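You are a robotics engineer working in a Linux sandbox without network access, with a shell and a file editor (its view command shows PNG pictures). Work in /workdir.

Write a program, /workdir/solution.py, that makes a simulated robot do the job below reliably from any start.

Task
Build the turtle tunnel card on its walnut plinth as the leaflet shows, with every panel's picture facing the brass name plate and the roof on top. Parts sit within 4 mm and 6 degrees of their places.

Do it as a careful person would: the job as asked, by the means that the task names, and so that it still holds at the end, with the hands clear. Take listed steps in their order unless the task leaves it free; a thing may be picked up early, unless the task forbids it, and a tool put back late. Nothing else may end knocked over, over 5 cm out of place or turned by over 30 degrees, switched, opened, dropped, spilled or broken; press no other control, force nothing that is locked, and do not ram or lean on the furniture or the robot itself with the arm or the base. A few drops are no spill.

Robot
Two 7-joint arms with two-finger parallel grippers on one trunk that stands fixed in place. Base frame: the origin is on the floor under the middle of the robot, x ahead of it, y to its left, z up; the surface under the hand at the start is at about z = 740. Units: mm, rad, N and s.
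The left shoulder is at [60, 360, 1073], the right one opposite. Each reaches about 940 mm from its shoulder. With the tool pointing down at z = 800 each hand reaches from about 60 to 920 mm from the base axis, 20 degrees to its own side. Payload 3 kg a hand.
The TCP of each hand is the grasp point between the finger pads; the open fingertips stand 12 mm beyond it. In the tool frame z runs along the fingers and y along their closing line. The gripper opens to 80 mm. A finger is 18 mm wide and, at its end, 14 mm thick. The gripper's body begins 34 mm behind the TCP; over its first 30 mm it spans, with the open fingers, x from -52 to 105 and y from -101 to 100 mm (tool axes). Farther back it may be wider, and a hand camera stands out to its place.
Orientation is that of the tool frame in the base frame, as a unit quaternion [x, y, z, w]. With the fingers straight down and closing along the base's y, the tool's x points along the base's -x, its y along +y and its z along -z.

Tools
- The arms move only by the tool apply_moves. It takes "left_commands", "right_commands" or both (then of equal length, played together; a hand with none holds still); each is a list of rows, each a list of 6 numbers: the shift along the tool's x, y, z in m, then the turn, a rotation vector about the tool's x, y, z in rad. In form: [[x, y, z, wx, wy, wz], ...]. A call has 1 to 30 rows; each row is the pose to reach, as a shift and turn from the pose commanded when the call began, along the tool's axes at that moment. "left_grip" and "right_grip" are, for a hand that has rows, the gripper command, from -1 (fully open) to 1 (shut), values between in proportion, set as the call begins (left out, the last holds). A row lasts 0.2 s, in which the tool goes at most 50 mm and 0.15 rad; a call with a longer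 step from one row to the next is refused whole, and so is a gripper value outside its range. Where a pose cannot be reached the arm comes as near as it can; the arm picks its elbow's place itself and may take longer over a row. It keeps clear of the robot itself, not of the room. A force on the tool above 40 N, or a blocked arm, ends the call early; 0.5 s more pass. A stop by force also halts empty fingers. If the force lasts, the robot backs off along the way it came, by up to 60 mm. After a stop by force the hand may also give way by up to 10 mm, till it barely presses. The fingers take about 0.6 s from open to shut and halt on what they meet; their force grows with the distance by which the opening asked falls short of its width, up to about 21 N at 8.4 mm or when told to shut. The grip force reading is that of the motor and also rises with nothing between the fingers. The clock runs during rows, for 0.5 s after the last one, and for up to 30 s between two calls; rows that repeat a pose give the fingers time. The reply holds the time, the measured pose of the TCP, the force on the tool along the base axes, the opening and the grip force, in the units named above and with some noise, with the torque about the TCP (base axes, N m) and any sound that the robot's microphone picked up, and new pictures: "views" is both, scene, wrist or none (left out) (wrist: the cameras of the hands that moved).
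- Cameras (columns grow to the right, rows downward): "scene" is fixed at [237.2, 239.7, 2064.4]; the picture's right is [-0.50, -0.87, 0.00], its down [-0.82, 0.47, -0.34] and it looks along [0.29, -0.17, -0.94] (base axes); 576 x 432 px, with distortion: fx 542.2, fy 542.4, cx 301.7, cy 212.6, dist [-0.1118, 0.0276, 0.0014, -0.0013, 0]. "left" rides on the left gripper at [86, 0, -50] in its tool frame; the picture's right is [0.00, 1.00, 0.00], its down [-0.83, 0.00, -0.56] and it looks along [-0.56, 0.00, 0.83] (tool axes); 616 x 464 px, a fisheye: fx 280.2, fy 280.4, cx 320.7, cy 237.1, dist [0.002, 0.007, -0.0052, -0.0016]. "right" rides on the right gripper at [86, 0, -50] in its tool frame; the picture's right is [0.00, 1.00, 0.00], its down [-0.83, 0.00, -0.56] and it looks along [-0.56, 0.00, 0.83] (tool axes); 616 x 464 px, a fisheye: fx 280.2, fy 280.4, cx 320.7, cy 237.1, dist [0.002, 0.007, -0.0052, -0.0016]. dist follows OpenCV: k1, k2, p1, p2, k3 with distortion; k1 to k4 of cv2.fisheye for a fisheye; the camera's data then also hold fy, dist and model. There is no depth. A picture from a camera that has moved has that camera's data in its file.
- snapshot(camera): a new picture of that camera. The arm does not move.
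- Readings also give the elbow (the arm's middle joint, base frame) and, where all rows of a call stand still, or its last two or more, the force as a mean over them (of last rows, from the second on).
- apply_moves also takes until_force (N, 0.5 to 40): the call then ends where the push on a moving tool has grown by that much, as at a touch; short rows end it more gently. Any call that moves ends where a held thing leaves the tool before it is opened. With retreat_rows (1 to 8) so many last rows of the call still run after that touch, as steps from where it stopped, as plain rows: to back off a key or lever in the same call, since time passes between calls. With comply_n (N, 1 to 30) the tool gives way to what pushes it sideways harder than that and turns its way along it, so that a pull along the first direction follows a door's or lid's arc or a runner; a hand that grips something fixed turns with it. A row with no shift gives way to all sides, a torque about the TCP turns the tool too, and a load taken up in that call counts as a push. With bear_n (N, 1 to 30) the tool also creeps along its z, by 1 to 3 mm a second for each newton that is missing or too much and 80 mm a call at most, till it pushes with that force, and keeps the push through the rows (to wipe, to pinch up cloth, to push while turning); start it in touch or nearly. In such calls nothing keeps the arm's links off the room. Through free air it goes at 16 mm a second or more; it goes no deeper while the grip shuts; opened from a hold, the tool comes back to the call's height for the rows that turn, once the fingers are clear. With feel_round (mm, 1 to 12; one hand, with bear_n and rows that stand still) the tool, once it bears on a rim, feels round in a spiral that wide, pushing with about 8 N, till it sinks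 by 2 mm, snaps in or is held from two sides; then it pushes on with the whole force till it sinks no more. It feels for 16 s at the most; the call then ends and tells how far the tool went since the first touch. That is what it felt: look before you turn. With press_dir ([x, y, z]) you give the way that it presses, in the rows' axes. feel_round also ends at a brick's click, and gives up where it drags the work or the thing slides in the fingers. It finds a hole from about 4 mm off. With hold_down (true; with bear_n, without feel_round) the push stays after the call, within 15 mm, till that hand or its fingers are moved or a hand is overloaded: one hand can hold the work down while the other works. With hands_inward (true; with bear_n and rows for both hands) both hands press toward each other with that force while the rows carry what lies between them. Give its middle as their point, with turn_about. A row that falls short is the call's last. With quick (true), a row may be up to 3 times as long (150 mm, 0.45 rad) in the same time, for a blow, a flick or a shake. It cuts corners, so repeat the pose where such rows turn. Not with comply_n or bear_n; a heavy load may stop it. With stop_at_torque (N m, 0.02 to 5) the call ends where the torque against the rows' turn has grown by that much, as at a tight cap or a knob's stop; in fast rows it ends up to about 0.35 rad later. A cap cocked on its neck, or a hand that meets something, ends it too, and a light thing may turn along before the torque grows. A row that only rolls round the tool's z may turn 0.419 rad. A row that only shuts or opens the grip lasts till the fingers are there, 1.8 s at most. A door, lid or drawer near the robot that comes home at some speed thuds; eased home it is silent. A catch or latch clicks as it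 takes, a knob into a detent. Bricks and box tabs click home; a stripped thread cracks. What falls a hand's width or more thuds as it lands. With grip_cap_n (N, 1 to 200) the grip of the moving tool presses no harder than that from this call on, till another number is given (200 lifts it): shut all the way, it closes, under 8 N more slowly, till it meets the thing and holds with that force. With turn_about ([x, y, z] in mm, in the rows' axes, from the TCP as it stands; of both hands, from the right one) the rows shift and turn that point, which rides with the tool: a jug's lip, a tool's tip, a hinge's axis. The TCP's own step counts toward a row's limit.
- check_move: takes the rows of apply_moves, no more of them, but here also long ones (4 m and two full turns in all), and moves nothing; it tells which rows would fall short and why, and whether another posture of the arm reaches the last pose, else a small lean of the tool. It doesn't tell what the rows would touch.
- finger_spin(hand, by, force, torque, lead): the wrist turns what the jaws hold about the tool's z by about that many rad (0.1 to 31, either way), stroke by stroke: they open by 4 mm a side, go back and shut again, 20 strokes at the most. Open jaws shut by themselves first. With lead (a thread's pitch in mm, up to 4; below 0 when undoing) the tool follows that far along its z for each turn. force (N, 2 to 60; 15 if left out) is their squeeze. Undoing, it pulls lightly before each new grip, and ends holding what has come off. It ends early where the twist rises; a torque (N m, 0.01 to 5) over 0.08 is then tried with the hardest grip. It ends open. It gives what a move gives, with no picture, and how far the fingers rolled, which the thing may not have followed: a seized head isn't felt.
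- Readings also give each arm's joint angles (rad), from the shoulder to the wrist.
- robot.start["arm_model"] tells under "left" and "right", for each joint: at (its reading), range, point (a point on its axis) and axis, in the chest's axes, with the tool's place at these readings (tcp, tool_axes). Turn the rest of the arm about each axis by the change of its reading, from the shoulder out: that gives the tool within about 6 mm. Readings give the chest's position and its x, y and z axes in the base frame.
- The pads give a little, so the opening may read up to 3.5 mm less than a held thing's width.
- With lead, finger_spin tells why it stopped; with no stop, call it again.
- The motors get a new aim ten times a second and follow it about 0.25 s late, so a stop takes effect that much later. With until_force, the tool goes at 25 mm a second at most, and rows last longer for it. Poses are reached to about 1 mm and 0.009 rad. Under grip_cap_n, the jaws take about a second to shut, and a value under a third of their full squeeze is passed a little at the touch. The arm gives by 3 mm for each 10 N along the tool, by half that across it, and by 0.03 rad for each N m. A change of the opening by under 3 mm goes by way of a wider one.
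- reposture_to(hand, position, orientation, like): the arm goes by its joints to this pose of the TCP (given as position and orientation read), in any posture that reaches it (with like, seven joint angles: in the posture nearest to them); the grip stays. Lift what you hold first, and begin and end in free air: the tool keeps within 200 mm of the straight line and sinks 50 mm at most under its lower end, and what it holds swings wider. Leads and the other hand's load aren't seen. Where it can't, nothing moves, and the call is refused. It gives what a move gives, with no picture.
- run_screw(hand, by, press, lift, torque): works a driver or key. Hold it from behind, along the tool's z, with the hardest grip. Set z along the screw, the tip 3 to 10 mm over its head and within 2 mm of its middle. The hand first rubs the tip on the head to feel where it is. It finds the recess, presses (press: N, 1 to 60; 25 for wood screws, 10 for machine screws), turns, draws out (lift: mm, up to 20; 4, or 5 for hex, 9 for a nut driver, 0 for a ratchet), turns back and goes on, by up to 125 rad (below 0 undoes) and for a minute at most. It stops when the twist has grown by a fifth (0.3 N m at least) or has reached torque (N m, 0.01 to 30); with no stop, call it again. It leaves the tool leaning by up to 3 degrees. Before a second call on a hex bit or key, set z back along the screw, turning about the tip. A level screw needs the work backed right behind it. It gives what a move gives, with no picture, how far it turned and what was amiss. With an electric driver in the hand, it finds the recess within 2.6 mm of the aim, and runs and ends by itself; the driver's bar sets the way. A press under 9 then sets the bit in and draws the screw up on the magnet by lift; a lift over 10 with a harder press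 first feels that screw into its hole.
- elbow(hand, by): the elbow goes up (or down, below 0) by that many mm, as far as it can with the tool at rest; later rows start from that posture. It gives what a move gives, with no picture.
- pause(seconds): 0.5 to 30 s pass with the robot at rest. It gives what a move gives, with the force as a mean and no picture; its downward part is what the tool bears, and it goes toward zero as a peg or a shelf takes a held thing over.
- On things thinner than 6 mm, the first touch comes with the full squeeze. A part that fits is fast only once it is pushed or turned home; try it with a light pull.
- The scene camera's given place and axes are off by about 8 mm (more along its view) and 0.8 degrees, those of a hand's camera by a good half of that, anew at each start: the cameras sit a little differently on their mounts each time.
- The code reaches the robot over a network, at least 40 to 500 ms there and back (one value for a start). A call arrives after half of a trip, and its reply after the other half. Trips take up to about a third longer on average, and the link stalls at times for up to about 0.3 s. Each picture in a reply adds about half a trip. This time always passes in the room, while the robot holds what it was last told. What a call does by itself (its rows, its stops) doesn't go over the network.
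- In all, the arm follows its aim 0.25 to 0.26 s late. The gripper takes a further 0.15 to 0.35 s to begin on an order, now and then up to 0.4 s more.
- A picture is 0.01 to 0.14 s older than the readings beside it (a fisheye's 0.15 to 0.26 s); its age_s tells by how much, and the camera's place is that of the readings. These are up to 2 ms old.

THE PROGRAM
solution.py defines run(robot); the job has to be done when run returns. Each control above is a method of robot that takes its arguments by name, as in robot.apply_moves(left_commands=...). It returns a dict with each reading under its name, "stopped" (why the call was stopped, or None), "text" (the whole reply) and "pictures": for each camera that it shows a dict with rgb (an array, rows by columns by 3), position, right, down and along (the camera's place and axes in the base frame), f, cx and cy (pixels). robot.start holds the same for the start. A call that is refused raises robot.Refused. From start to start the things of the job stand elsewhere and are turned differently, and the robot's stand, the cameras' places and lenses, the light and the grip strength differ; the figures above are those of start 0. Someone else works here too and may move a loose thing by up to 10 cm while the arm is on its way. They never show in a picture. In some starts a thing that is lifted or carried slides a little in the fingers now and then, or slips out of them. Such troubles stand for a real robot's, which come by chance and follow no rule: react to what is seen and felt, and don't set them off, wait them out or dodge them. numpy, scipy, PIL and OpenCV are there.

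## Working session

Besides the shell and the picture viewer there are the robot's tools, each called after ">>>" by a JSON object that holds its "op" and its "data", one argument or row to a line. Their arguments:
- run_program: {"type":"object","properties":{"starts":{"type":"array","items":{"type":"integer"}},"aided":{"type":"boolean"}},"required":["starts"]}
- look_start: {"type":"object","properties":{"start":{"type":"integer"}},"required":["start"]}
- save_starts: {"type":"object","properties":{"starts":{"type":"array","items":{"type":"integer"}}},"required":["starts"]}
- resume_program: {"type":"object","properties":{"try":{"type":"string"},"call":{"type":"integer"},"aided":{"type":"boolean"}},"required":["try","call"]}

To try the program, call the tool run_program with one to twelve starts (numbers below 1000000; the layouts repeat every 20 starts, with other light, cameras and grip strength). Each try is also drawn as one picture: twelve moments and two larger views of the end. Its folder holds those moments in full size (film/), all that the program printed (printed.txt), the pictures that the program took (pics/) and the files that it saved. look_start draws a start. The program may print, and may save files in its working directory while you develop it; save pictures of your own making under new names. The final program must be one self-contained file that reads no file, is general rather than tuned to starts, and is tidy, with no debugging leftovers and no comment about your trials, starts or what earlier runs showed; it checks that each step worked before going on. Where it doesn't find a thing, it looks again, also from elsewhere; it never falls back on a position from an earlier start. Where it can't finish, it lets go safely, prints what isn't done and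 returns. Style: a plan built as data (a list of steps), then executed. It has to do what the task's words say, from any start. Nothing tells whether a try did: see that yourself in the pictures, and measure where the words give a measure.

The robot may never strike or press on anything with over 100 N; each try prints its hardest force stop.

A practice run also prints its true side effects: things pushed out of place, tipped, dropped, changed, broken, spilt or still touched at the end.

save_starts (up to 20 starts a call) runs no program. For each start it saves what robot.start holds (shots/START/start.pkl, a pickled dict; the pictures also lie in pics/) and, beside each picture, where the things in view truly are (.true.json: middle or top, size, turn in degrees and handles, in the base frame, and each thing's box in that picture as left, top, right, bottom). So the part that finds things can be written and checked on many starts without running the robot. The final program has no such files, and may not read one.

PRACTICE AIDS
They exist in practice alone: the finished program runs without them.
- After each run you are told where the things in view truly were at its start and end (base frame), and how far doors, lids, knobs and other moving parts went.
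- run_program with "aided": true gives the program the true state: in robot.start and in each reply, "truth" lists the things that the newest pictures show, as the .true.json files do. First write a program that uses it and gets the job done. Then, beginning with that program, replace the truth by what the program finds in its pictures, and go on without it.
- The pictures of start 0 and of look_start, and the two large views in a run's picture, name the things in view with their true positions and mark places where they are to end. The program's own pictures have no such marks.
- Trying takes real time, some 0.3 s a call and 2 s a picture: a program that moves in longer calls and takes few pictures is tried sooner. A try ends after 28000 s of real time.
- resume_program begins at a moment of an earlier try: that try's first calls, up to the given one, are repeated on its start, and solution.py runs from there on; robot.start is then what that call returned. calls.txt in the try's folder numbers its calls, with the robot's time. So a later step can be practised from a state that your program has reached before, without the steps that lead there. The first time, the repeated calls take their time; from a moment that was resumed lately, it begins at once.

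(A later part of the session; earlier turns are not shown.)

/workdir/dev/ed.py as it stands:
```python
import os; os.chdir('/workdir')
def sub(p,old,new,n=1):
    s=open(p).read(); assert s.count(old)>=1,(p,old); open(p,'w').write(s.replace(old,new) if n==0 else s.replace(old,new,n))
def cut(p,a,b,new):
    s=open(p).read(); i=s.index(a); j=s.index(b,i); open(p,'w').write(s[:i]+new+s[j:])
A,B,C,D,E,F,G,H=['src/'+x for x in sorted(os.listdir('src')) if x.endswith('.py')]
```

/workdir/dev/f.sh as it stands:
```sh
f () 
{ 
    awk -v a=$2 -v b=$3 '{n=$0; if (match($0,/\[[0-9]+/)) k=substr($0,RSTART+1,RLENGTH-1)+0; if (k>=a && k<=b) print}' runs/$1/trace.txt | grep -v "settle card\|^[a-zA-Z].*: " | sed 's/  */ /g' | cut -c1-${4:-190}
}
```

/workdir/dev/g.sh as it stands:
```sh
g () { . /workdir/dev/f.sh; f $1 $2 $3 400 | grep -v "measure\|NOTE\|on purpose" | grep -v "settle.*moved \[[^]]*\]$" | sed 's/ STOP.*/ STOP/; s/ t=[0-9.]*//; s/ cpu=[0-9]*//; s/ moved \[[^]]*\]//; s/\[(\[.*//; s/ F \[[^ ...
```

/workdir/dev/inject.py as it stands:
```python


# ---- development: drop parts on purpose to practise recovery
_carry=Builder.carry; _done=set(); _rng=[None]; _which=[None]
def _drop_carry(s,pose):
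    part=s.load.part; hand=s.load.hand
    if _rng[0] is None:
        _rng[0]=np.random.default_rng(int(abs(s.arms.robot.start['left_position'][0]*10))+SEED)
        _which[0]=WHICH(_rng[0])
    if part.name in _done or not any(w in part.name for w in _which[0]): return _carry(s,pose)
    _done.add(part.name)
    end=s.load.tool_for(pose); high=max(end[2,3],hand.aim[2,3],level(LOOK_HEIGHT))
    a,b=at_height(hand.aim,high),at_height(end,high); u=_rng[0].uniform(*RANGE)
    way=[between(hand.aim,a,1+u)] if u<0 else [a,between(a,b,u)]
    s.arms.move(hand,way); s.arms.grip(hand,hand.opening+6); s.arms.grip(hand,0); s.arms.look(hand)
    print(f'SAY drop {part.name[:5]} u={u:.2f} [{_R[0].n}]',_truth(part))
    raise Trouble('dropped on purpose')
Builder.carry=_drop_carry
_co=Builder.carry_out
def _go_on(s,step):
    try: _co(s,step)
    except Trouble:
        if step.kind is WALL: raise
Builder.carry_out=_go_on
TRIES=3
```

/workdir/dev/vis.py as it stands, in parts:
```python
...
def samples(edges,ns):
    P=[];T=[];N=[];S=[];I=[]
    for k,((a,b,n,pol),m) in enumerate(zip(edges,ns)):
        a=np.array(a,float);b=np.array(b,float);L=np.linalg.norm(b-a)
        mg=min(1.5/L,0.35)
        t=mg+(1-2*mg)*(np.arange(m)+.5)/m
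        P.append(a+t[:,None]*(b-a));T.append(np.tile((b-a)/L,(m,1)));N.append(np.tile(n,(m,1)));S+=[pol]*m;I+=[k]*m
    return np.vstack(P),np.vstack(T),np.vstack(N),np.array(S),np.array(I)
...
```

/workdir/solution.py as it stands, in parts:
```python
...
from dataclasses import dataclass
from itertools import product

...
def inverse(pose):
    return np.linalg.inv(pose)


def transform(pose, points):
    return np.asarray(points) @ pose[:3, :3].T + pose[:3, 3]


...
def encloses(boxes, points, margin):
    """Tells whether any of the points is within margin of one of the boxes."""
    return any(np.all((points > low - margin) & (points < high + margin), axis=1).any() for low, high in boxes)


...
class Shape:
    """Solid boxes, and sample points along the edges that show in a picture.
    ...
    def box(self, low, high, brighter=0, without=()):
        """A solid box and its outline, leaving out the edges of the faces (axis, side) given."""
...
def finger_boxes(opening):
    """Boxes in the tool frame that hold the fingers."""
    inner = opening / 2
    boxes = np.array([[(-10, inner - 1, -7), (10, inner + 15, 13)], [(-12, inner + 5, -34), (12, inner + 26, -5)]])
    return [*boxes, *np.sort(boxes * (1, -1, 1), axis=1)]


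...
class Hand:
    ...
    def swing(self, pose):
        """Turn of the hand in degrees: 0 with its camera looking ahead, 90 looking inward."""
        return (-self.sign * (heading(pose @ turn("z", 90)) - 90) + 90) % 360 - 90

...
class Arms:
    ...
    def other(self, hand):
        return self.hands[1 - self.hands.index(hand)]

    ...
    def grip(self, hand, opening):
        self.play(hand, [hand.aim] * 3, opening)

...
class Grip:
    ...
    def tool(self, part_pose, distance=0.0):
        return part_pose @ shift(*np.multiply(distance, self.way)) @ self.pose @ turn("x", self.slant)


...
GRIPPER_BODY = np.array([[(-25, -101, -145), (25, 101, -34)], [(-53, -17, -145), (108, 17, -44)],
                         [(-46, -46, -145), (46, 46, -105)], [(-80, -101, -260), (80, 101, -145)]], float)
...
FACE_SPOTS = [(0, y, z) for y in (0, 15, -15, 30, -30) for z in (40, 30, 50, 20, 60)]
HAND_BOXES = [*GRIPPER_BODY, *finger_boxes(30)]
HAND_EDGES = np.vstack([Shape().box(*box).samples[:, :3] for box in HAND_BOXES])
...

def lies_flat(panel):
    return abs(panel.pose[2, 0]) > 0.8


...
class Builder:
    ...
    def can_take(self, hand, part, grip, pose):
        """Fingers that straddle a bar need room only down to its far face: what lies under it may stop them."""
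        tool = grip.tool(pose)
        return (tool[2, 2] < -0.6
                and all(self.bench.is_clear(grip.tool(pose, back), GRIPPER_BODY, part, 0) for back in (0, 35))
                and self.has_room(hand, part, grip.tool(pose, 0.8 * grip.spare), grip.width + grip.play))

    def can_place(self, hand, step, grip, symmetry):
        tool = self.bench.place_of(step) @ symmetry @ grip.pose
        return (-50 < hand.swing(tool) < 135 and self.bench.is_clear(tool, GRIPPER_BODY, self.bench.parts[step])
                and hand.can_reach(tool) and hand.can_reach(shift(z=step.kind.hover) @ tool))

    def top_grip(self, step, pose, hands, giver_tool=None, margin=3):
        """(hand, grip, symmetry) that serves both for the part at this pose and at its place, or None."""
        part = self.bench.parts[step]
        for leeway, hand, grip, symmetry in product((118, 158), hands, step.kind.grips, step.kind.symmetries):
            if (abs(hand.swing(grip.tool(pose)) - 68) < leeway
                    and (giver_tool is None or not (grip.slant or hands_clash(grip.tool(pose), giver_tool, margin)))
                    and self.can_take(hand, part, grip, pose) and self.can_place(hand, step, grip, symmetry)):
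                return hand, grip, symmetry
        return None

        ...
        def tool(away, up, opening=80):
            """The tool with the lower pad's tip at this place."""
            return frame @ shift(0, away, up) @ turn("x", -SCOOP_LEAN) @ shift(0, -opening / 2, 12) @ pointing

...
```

```bash
cd /workdir/dev; cat > e64.py <<'E'
from ed import *
cut(H,'HAND_BOXES =','def lies_flat','''

@cache
def hand_shape(opening):
    shape = Shape()
    for low, high in [*GRIPPER_BODY, *finger_boxes(opening)]:
        shape.box(low, high)
    return shape


def hands_clash(giver_tool, taker_tool, opening, margin):
    """Tells whether a hand that holds a part and one with this opening come within margin of each other."""
    giver, taker, relative = hand_shape(30), hand_shape(opening), inverse(giver_tool) @ taker_tool
    return (encloses(giver.boxes, transform(relative, taker.samples[:, :3]), margin)
            or encloses(taker.boxes, transform(inverse(relative), giver.samples[:, :3]), margin))


''')
sub(A,'from itertools','from functools import cache\nfrom itertools')
cut(H,'            if (abs(hand.swing(grip.tool(pose)) - 68)','                return hand, grip, symmetry','''            tool = grip.tool(pose)
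            if giver_tool is not None and (grip.slant or hands_clash(giver_tool, tool, grip.width + grip.play, margin)):
                continue
            if (abs(hand.swing(tool) - 68) < leeway and self.can_take(hand, part, grip, pose)
                    and self.can_place(hand, step, grip, symmetry)):
''')
E
python e64.py; cd ..; cat src/*.py > solution.py; cd dev; (timeout 300 python -u t51.py '060_start13' '060_start15' 2>&1 | grep -v blue | sed -u 's/  */ /g' | cut -c1-140 | head -5); cd ..;  cat src/*.py dev/rec.py dev/inject.py > solution.py; cat >> solution.py <<'E'
SEED=5; RANGE=(-0.05,0.75)
WHICH=lambda r:['blue','teal','green','pink','cream']
TRIES=4
E
python -c "import solution"
```

```text
start13 253 teal [ -27. -232. -17.] take right 18 [ 3.95 46. 45.36 0. -80.85 0. ] lean 0.0 z 759.4 offer [-118.74 -70.42 34.47] 0s
start13 344 gree [-36. 229. -9.] take left 13 [ 3.68 48.5 39.44 0. -67. 0. ] lean 20.0 z 767.9 offer [ 0. -85. 80.] 0s
start13 441 pink [-122. 140. -23.] take left 21 [ 3.93 8.75 10.5 90. -0. -79.2 ] lean 10.0 z 754.1 offer [ 90. 0. -19.2] 14s
start13 527 crea [ 16. -191. -8.] take right 20 [ 4. -45. 40.47 0. -89.53 0. ] lean 1.0 z 769.6 offer [ 0. -89.53 -60. ] 3s
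start13 537 crea [-124. 132. -22.] take left 20 [ 4. 45. 40.5 0. -89.97 0. ] lean 1.0 z 756.1 offer [ -0. -89.97 60. ] 1s
```

>>> {"op": "run_program", "data": {
  "starts": [12,13,14,15],
  "aided": true
}}

```text
start 12: the program ran to its end; ended at 1663 s after 810 calls; force stops 0; side effects: none; picture: runs/066_start12/film.png
truly, at the start (base frame, mm): grooved side wall middle [672.0, 154.0, 805.0], turned -90.0 degrees; grooved side wall middle [672.0, -94.0, 805.0], turned 90.0 degrees; cream window panel middle [719.0, -202.0, 791.0], turned -90.0 degrees; pink coral panel middle [540.0, 262.0, 791.0], turned -90.0 degrees; green turtle panel middle [720.0, 262.0, 791.0], turned -90.0 degrees; teal wave panel middle [650.0, -202.0, 791.0], turned -90.0 degrees; blue bubble panel middle [630.0, 262.0, 791.0], turned -90.0 degrees; walnut roof middle [483.0, -250.0, 762.0], turned 18.0 degrees; walnut plinth middle [629.0, 30.0, 763.0], turned -90.0 degrees; tunnel card board middle [627.0, 30.0, 752.0], turned -90.0 degrees; tunnel card leaflet middle [892.0, 30.0, 873.0], turned -90.0 degrees
truly, at the end (base frame, mm): grooved side wall middle [658.0, 53.0, 769.0], turned 60.0 degrees; grooved side wall middle [564.0, -108.0, 813.0], turned 68.0 degrees; cream window panel middle [625.0, -196.0, 771.0], turned 104.0 degrees; pink coral panel middle [558.0, -41.0, 815.0], turned -118.0 degrees; green turtle panel middle [589.0, -49.0, 811.0], turned -131.0 degrees; teal wave panel middle [611.0, -201.0, 759.0], turned -91.0 degrees; blue bubble panel middle [656.0, 60.0, 775.0], turned -96.0 degrees; walnut roof middle [382.0, -236.0, 753.0], turned 13.0 degrees; tunnel card board middle [627.0, 30.0, 752.0], turned -90.0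 degrees
SAY drop blue  u=0.46 [108] [([622.0, 214.0, 764.0], -116.0, 100)]
SAY drop teal  u=0.36 [239] [([608.0, -123.0, 760.0], -89.0, 102)]
[292] TROUBLE a move was stopped: stopped in row 7 (right hand): the arm was blocked (fore
[336] TROUBLE a move was stopped: stopped in row 9 (right hand): the held thing left the t
[373] TROUBLE the fingers did not get hold of the part
[379] TROUBLE the teal wave panel could not be placed
[392] TROUBLE a move was stopped: stopped in row 6 (left hand): the held thing left the to
[484] TROUBLE a move was stopped: stopped in row 4 (left hand): the held thing left the to
SAY drop cream u=0.25 [554] [([649.0, -153.0, 767.0], -85.0, 90)]
[594] TROUBLE the part is not where it was
[625] TROUBLE the part is not where it was
[661] TROUBLE the part or the card is not as it should be
[674] TROUBLE the cream window panel could not be placed
[689] TROUBLE the part or the card is not as it should be
[732] TROUBLE the part or the card is not as it should be
[770] TROUBLE a move was stopped: stopped in row 8 (right hand): the held thing left the t
[804] TROUBLE the fingers did not get hold of the part
[810] TROUBLE the roof could not be placed

start 13: the program ran to its end; ended at 1974 s after 826 calls; force stops 0; side effects: none; picture: runs/066_start13/film.png
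truly, at the start (base frame, mm): grooved side wall middle [672.0, 254.0, 805.0], turned -90.0 degrees; grooved side wall middle [672.0, 6.0, 805.0], turned 90.0 degrees; cream window panel middle [719.0, -102.0, 791.0], turned -90.0 degrees; pink coral panel middle [540.0, 362.0, 791.0], turned -90.0 degrees; green turtle panel middle [720.0, 362.0, 791.0], turned -90.0 degrees; teal wave panel middle [650.0, -102.0, 791.0], turned -90.0 degrees; blue bubble panel middle [630.0, 362.0, 791.0], turned -90.0 degrees; walnut roof middle [464.0, 61.0, 761.0], turned 121.0 degrees; walnut plinth middle [629.0, 130.0, 763.0], turned -90.0 degrees; tunnel card leaflet middle [892.0, 130.0, 873.0], turned -90.0 degrees; tunnel card board middle [627.0, 130.0, 752.0], turned -90.0 degrees
truly, at the end (base frame, mm): grooved side wall middle [642.0, 186.0, 813.0], turned -89.0 degrees; grooved side wall middle [645.0, 73.0, 813.0], turned 91.0 degrees; cream window panel middle [607.0, 127.0, 815.0], turned 91.0 degrees; pink coral panel middle [625.0, 129.0, 815.0], turned -88.0 degrees; green turtle panel middle [643.0, 130.0, 815.0], turned -88.0 degrees; teal wave panel middle [661.0, 129.0, 815.0], turned -88.0 degrees; blue bubble panel middle [610.0, 474.0, 748.0], turned 118.0 degrees; walnut roof middle [643.0, 129.0, 870.0], turned 92.0 degrees
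SAY drop blue  u=0.67 [104] [([659.0, 224.0, 885.0], -91.0, 30)]
[214] TROUBLE no grip gets at the part
[313] TROUBLE no grip gets at the part
[411] TROUBLE no grip gets at the part
[414] TROUBLE the blue bubble panel could not be placed
SAY drop teal  u=0.51 [430] [([584.0, -57.0, 752.0], -6.0, 90)]
[464] TROUBLE the fingers did not get hold of the part
SAY drop green u=0.43 [548] [([639.0, 262.0, 766.0], -90.0, 90)]
SAY drop pink  u=0.13 [637] [([517.0, 332.0, 758.0], -91.0, 110)]
SAY drop cream u=0.45 [721] [([727.0, -90.0, 764.0], 180.0, 90)]

start 14: the program ran to its end; ended at 1491 s after 608 calls; force stops 0; side effects: none; picture: runs/066_start14/film.png
truly, at the start (base frame, mm): grooved side wall middle [722.0, 104.0, 805.0], turned -90.0 degrees; grooved side wall middle [722.0, -144.0, 805.0], turned 90.0 degrees; cream window panel middle [770.0, -252.0, 791.0], turned -90.0 degrees; pink coral panel middle [589.0, 212.0, 791.0], turned -90.0 degrees; green turtle panel middle [770.0, 212.0, 791.0], turned -90.0 degrees; teal wave panel middle [700.0, -252.0, 791.0], turned -90.0 degrees; blue bubble panel middle [680.0, 212.0, 791.0], turned -90.0 degrees; walnut roof middle [564.0, -213.0, 764.0], turned -21.0 degrees; walnut plinth middle [680.0, -20.0, 763.0], turned -90.0 degrees; tunnel card board middle [677.0, -20.0, 752.0], turned -90.0 degrees; tunnel card leaflet middle [942.0, -20.0, 873.0], turned -90.0 degrees
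truly, at the end (base frame, mm): grooved side wall middle [688.0, 37.0, 813.0], turned -90.0 degrees; grooved side wall middle [689.0, -76.0, 813.0], turned 90.0 degrees; cream window panel middle [652.0, -20.0, 815.0], turned -90.0 degrees; pink coral panel middle [671.0, -20.0, 815.0], turned -90.0 degrees; green turtle panel middle [689.0, -20.0, 815.0], turned -90.0 degrees; teal wave panel middle [707.0, -19.0, 815.0], turned -90.0 degrees; blue bubble panel middle [776.0, 97.0, 760.0], turned 0.0 degrees; walnut roof middle [689.0, -20.0, 870.0], turned -89.0 degrees
SAY drop blue  u=0.72 [111] [([710.0, 62.0, 892.0], -91.0, 23)]
[171] TROUBLE no finger gets at the part
[194] TROUBLE no finger gets at the part
[217] TROUBLE no finger gets at the part
[221] TROUBLE the blue bubble panel could not be placed
SAY drop teal  u=0.39 [236] [([698.0, -173.0, 802.0], -88.0, 14)]
SAY drop green u=0.72 [322] [([664.0, 133.0, 762.0], 111.0, 100)]
SAY drop pink  u=0.54 [417] [([585.0, 94.0, 764.0], -92.0, 110)]
SAY drop cream u=0.50 [505] [([647.0, -192.0, 766.0], -10.0, 74)]

start 15: the program ran to its end; ended at 1495 s after 640 calls; force stops 0; side effects: none; picture: runs/066_start15/film.png
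truly, at the start (base frame, mm): grooved side wall middle [772.0, 54.0, 805.0], turned -90.0 degrees; grooved side wall middle [772.0, -194.0, 805.0], turned 90.0 degrees; cream window panel middle [820.0, -302.0, 791.0], turned -90.0 degrees; pink coral panel middle [639.0, 162.0, 791.0], turned -90.0 degrees; green turtle panel middle [820.0, 162.0, 791.0], turned -90.0 degrees; teal wave panel middle [750.0, -302.0, 791.0], turned -90.0 degrees; blue bubble panel middle [730.0, 162.0, 791.0], turned -90.0 degrees; walnut roof middle [590.0, -342.0, 763.0], turned -57.0 degrees; walnut plinth middle [730.0, -70.0, 763.0], turned -90.0 degrees; tunnel card board middle [727.0, -70.0, 752.0], turned -90.0 degrees
truly, at the end (base frame, mm): grooved side wall middle [737.0, -13.0, 813.0], turned -90.0 degrees; grooved side wall middle [737.0, -126.0, 813.0], turned 90.0 degrees; cream window panel middle [647.0, -231.0, 752.0], turned 33.0 degrees; pink coral panel middle [719.0, -70.0, 815.0], turned -90.0 degrees; green turtle panel middle [738.0, -69.0, 815.0], turned -90.0 degrees; teal wave panel middle [756.0, -69.0, 815.0], turned -90.0 degrees; walnut roof middle [737.0, -70.0, 870.0], turned -90.0 degrees
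SAY drop blue  u=0.12 [107] [([691.0, 133.0, 758.0], -90.0, 99)]
SAY drop teal  u=0.14 [241] [([753.0, -270.0, 791.0], -90.0, 0)]
SAY drop green u=0.46 [308] [([713.0, 92.0, 762.0], -133.0, 97)]
SAY drop pink  u=0.44 [405] [([629.0, 60.0, 752.0], -94.0, 90)]
SAY drop cream u=0.73 [493] [([647.0, -230.0, 752.0], 33.0, 90)]
[527] TROUBLE the fingers did not get hold of the part
[568] TROUBLE the left hand cannot reach far enough
[606] TROUBLE the fingers did not get hold of the part
[611] TROUBLE the cream window panel could not be placed
```

```bash
cd /workdir; cat src/*.py > solution.py; . dev/g.sh; for a in "066_start12 262 379" "066_start15 515 611"; do echo "-- $a"; g $a | grep -v "sup 0.[0-6]"; done; grep -h "plinth \[" runs/066_start12/trace.txt | sed 's/^ *\(\[[0-9]*\]\).*plinth/\1/' | awk 'NR%4==0' | tr '\n' ' ' | sed 's/  */ /g'
```

```text
-- 066_start12 262 379
 [263] settle teal wave [ 10.81 -153.41 -5.9 -180. -77.58 -178.72] sup 0.99 col 0.79 c [ 608.5 -122.77 759.18] 
== teal wave panel [263] right [ 3.91 -46. 45.14 0. -77.58 0. ] 8
 [271] settle teal wave [ 11.42 -153.19 -6.2 -179.56 -77.99 -179.08] sup 0.99 col 0.78 c [ 609.04 -122.61 759.16] 
 [273] right at [ 604.4 -168.3 763.4] w 26.3 
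 [274] right at [ 604.6 -167.6 763.6] w 17.9 
 [286] settle teal wave [-45.15 -27.12 179.53 -17.32 -17.58 -81.57] sup 0.95 col 0.53 c [602.6 17.59 989.61] 
 [289] left at [ 611.7 29.2 1022.2] w 23.6 
 [290] left at [ 611.7 28.8 1022.4] w 1.9 
 [292] right at [ 560. -8.6 1014.3] w 25.7 STOP
 [300] left at [ 647.7 -201. 825.2] w 1.9 
== teal wave panel [323] right [ 0. 0. 75.5 180. 0. -90. ] 22
 [333] right at [ 647.7 -200.6 825.3] w 24.1 
 [334] right at [ 647.5 -200.6 825.4] w 1.7 
 [336] right at [ 647.7 -138.5 958.2] w 0.1 STOP
 [360] settle teal wave [ 14.23 -231.15 -10.06 177.91 -80.22 -178.9 ] sup 0.99 col 0.84 c [ 611. -199.57 756.83] 
== teal wave panel [360] right [ 3.94 46. 45.32 0. -80.23 0. ] 8
 [368] settle teal wave [ 15.08 -231.1 -10.43 177.87 -80.65 -178.84] sup 0.98 col 0.84 c [ 611.79 -199.53 756.76] 
 [370] right at [ 607.4 -152.7 763.2] w 25.6 STOP
 [371] right at [ 607.4 -152.7 763.2] w 14.0 
 [373] TROUBLE the fingers did not get hold of the part
 [379] TROUBLE the teal wave panel could not be placed
== green turtle panel [379] left [ 0. 0. 75.5 180. 0. 90. ] 22
-- 066_start15 515 611
 [517] settle cream wind [ -68.24 -194.35 -22.73 82.21 -89.39 -139.3 ] sup 0.98 col 0.85 c [ 647. -230.42 752.51] 
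== cream window panel [517] right [ 4. 45. 40.49 0. 89.91 -180. ] 8
 [524] settle cream wind [-111.72 -126.71 -23.07 163.94 -89.98 -40.94] sup 0.98 col 0.83 c [ 647.02 -229.92 752.1 ] 
 [526] right at [ 609.8 -255.1 770.2] w 27.6 STOP
 [527] TROUBLE the fingers did not get hold of the part
 [548] settle cream wind [ -68.04 -194.06 -22.97 -171.13 -89.6 114.06] sup 0.99 col 0.82 c [ 647.21 -230.18 751.93] 
== cream window panel [548] right [ 4. -23. 10. -90. 0. 90.06] 8
 [555] settle cream wind [-111.57 -126.54 -23.31 55.73 -89.59 67.29] sup 0.99 col 0.80 c [ 647.22 -229.77 752.03] 
 [557] right at [ 649.6 -192.6 763.4] w 28.4 STOP
 [558] right at [ 649.6 -192.5 763.4] w 19.8 
 [568] settle cream wind [-156.75 -4.85 222.25 0.03 -0.3 -79.99] sup 0.90 col 0.53 c [ 579.93 -74.47 1037.44] 
 [568] TROUBLE the left hand cannot reach far enough
 [574] right at [ 650.1 -193.4 763.3] w 19.8 
 [596] settle cream wind [ -68.13 -194.04 -22.76 174.2 -89.41 128.52] sup 0.99 col 0.83 c [ 647.26 -230.24 752.01] 
== cream window panel [596] right [ 4. 45. 40.54 180. 89.42 -0. ] 8
 [603] settle cream wind [-111.61 -126.55 -23.13 64.38 -89.75 58.42] sup 0.99 col 0.81 c [ 647.07 -230.03 752.12] 
 [605] right at [ 609.7 -255. 770.4] w 27.9 STOP
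 [606] TROUBLE the fingers did not get hold of the part
 [611] TROUBLE the cream window panel could not be placed
== roof [611] right [ 0. 0. 20.5 180. 0. -90. ] 26
[78] [636.83 30.19 -0.05] [144] [637.29 30.29 -0.29] [226] [636.76 31.59 -0.12] [408] [637.07 30.35 -0.17] [500] [637.01 30.39 -0.11] [569] [637.66 30.53 -0.13] [689] [636.48 30.85 -0.08] [783] [586.04 -55.29 -22.76] 
```

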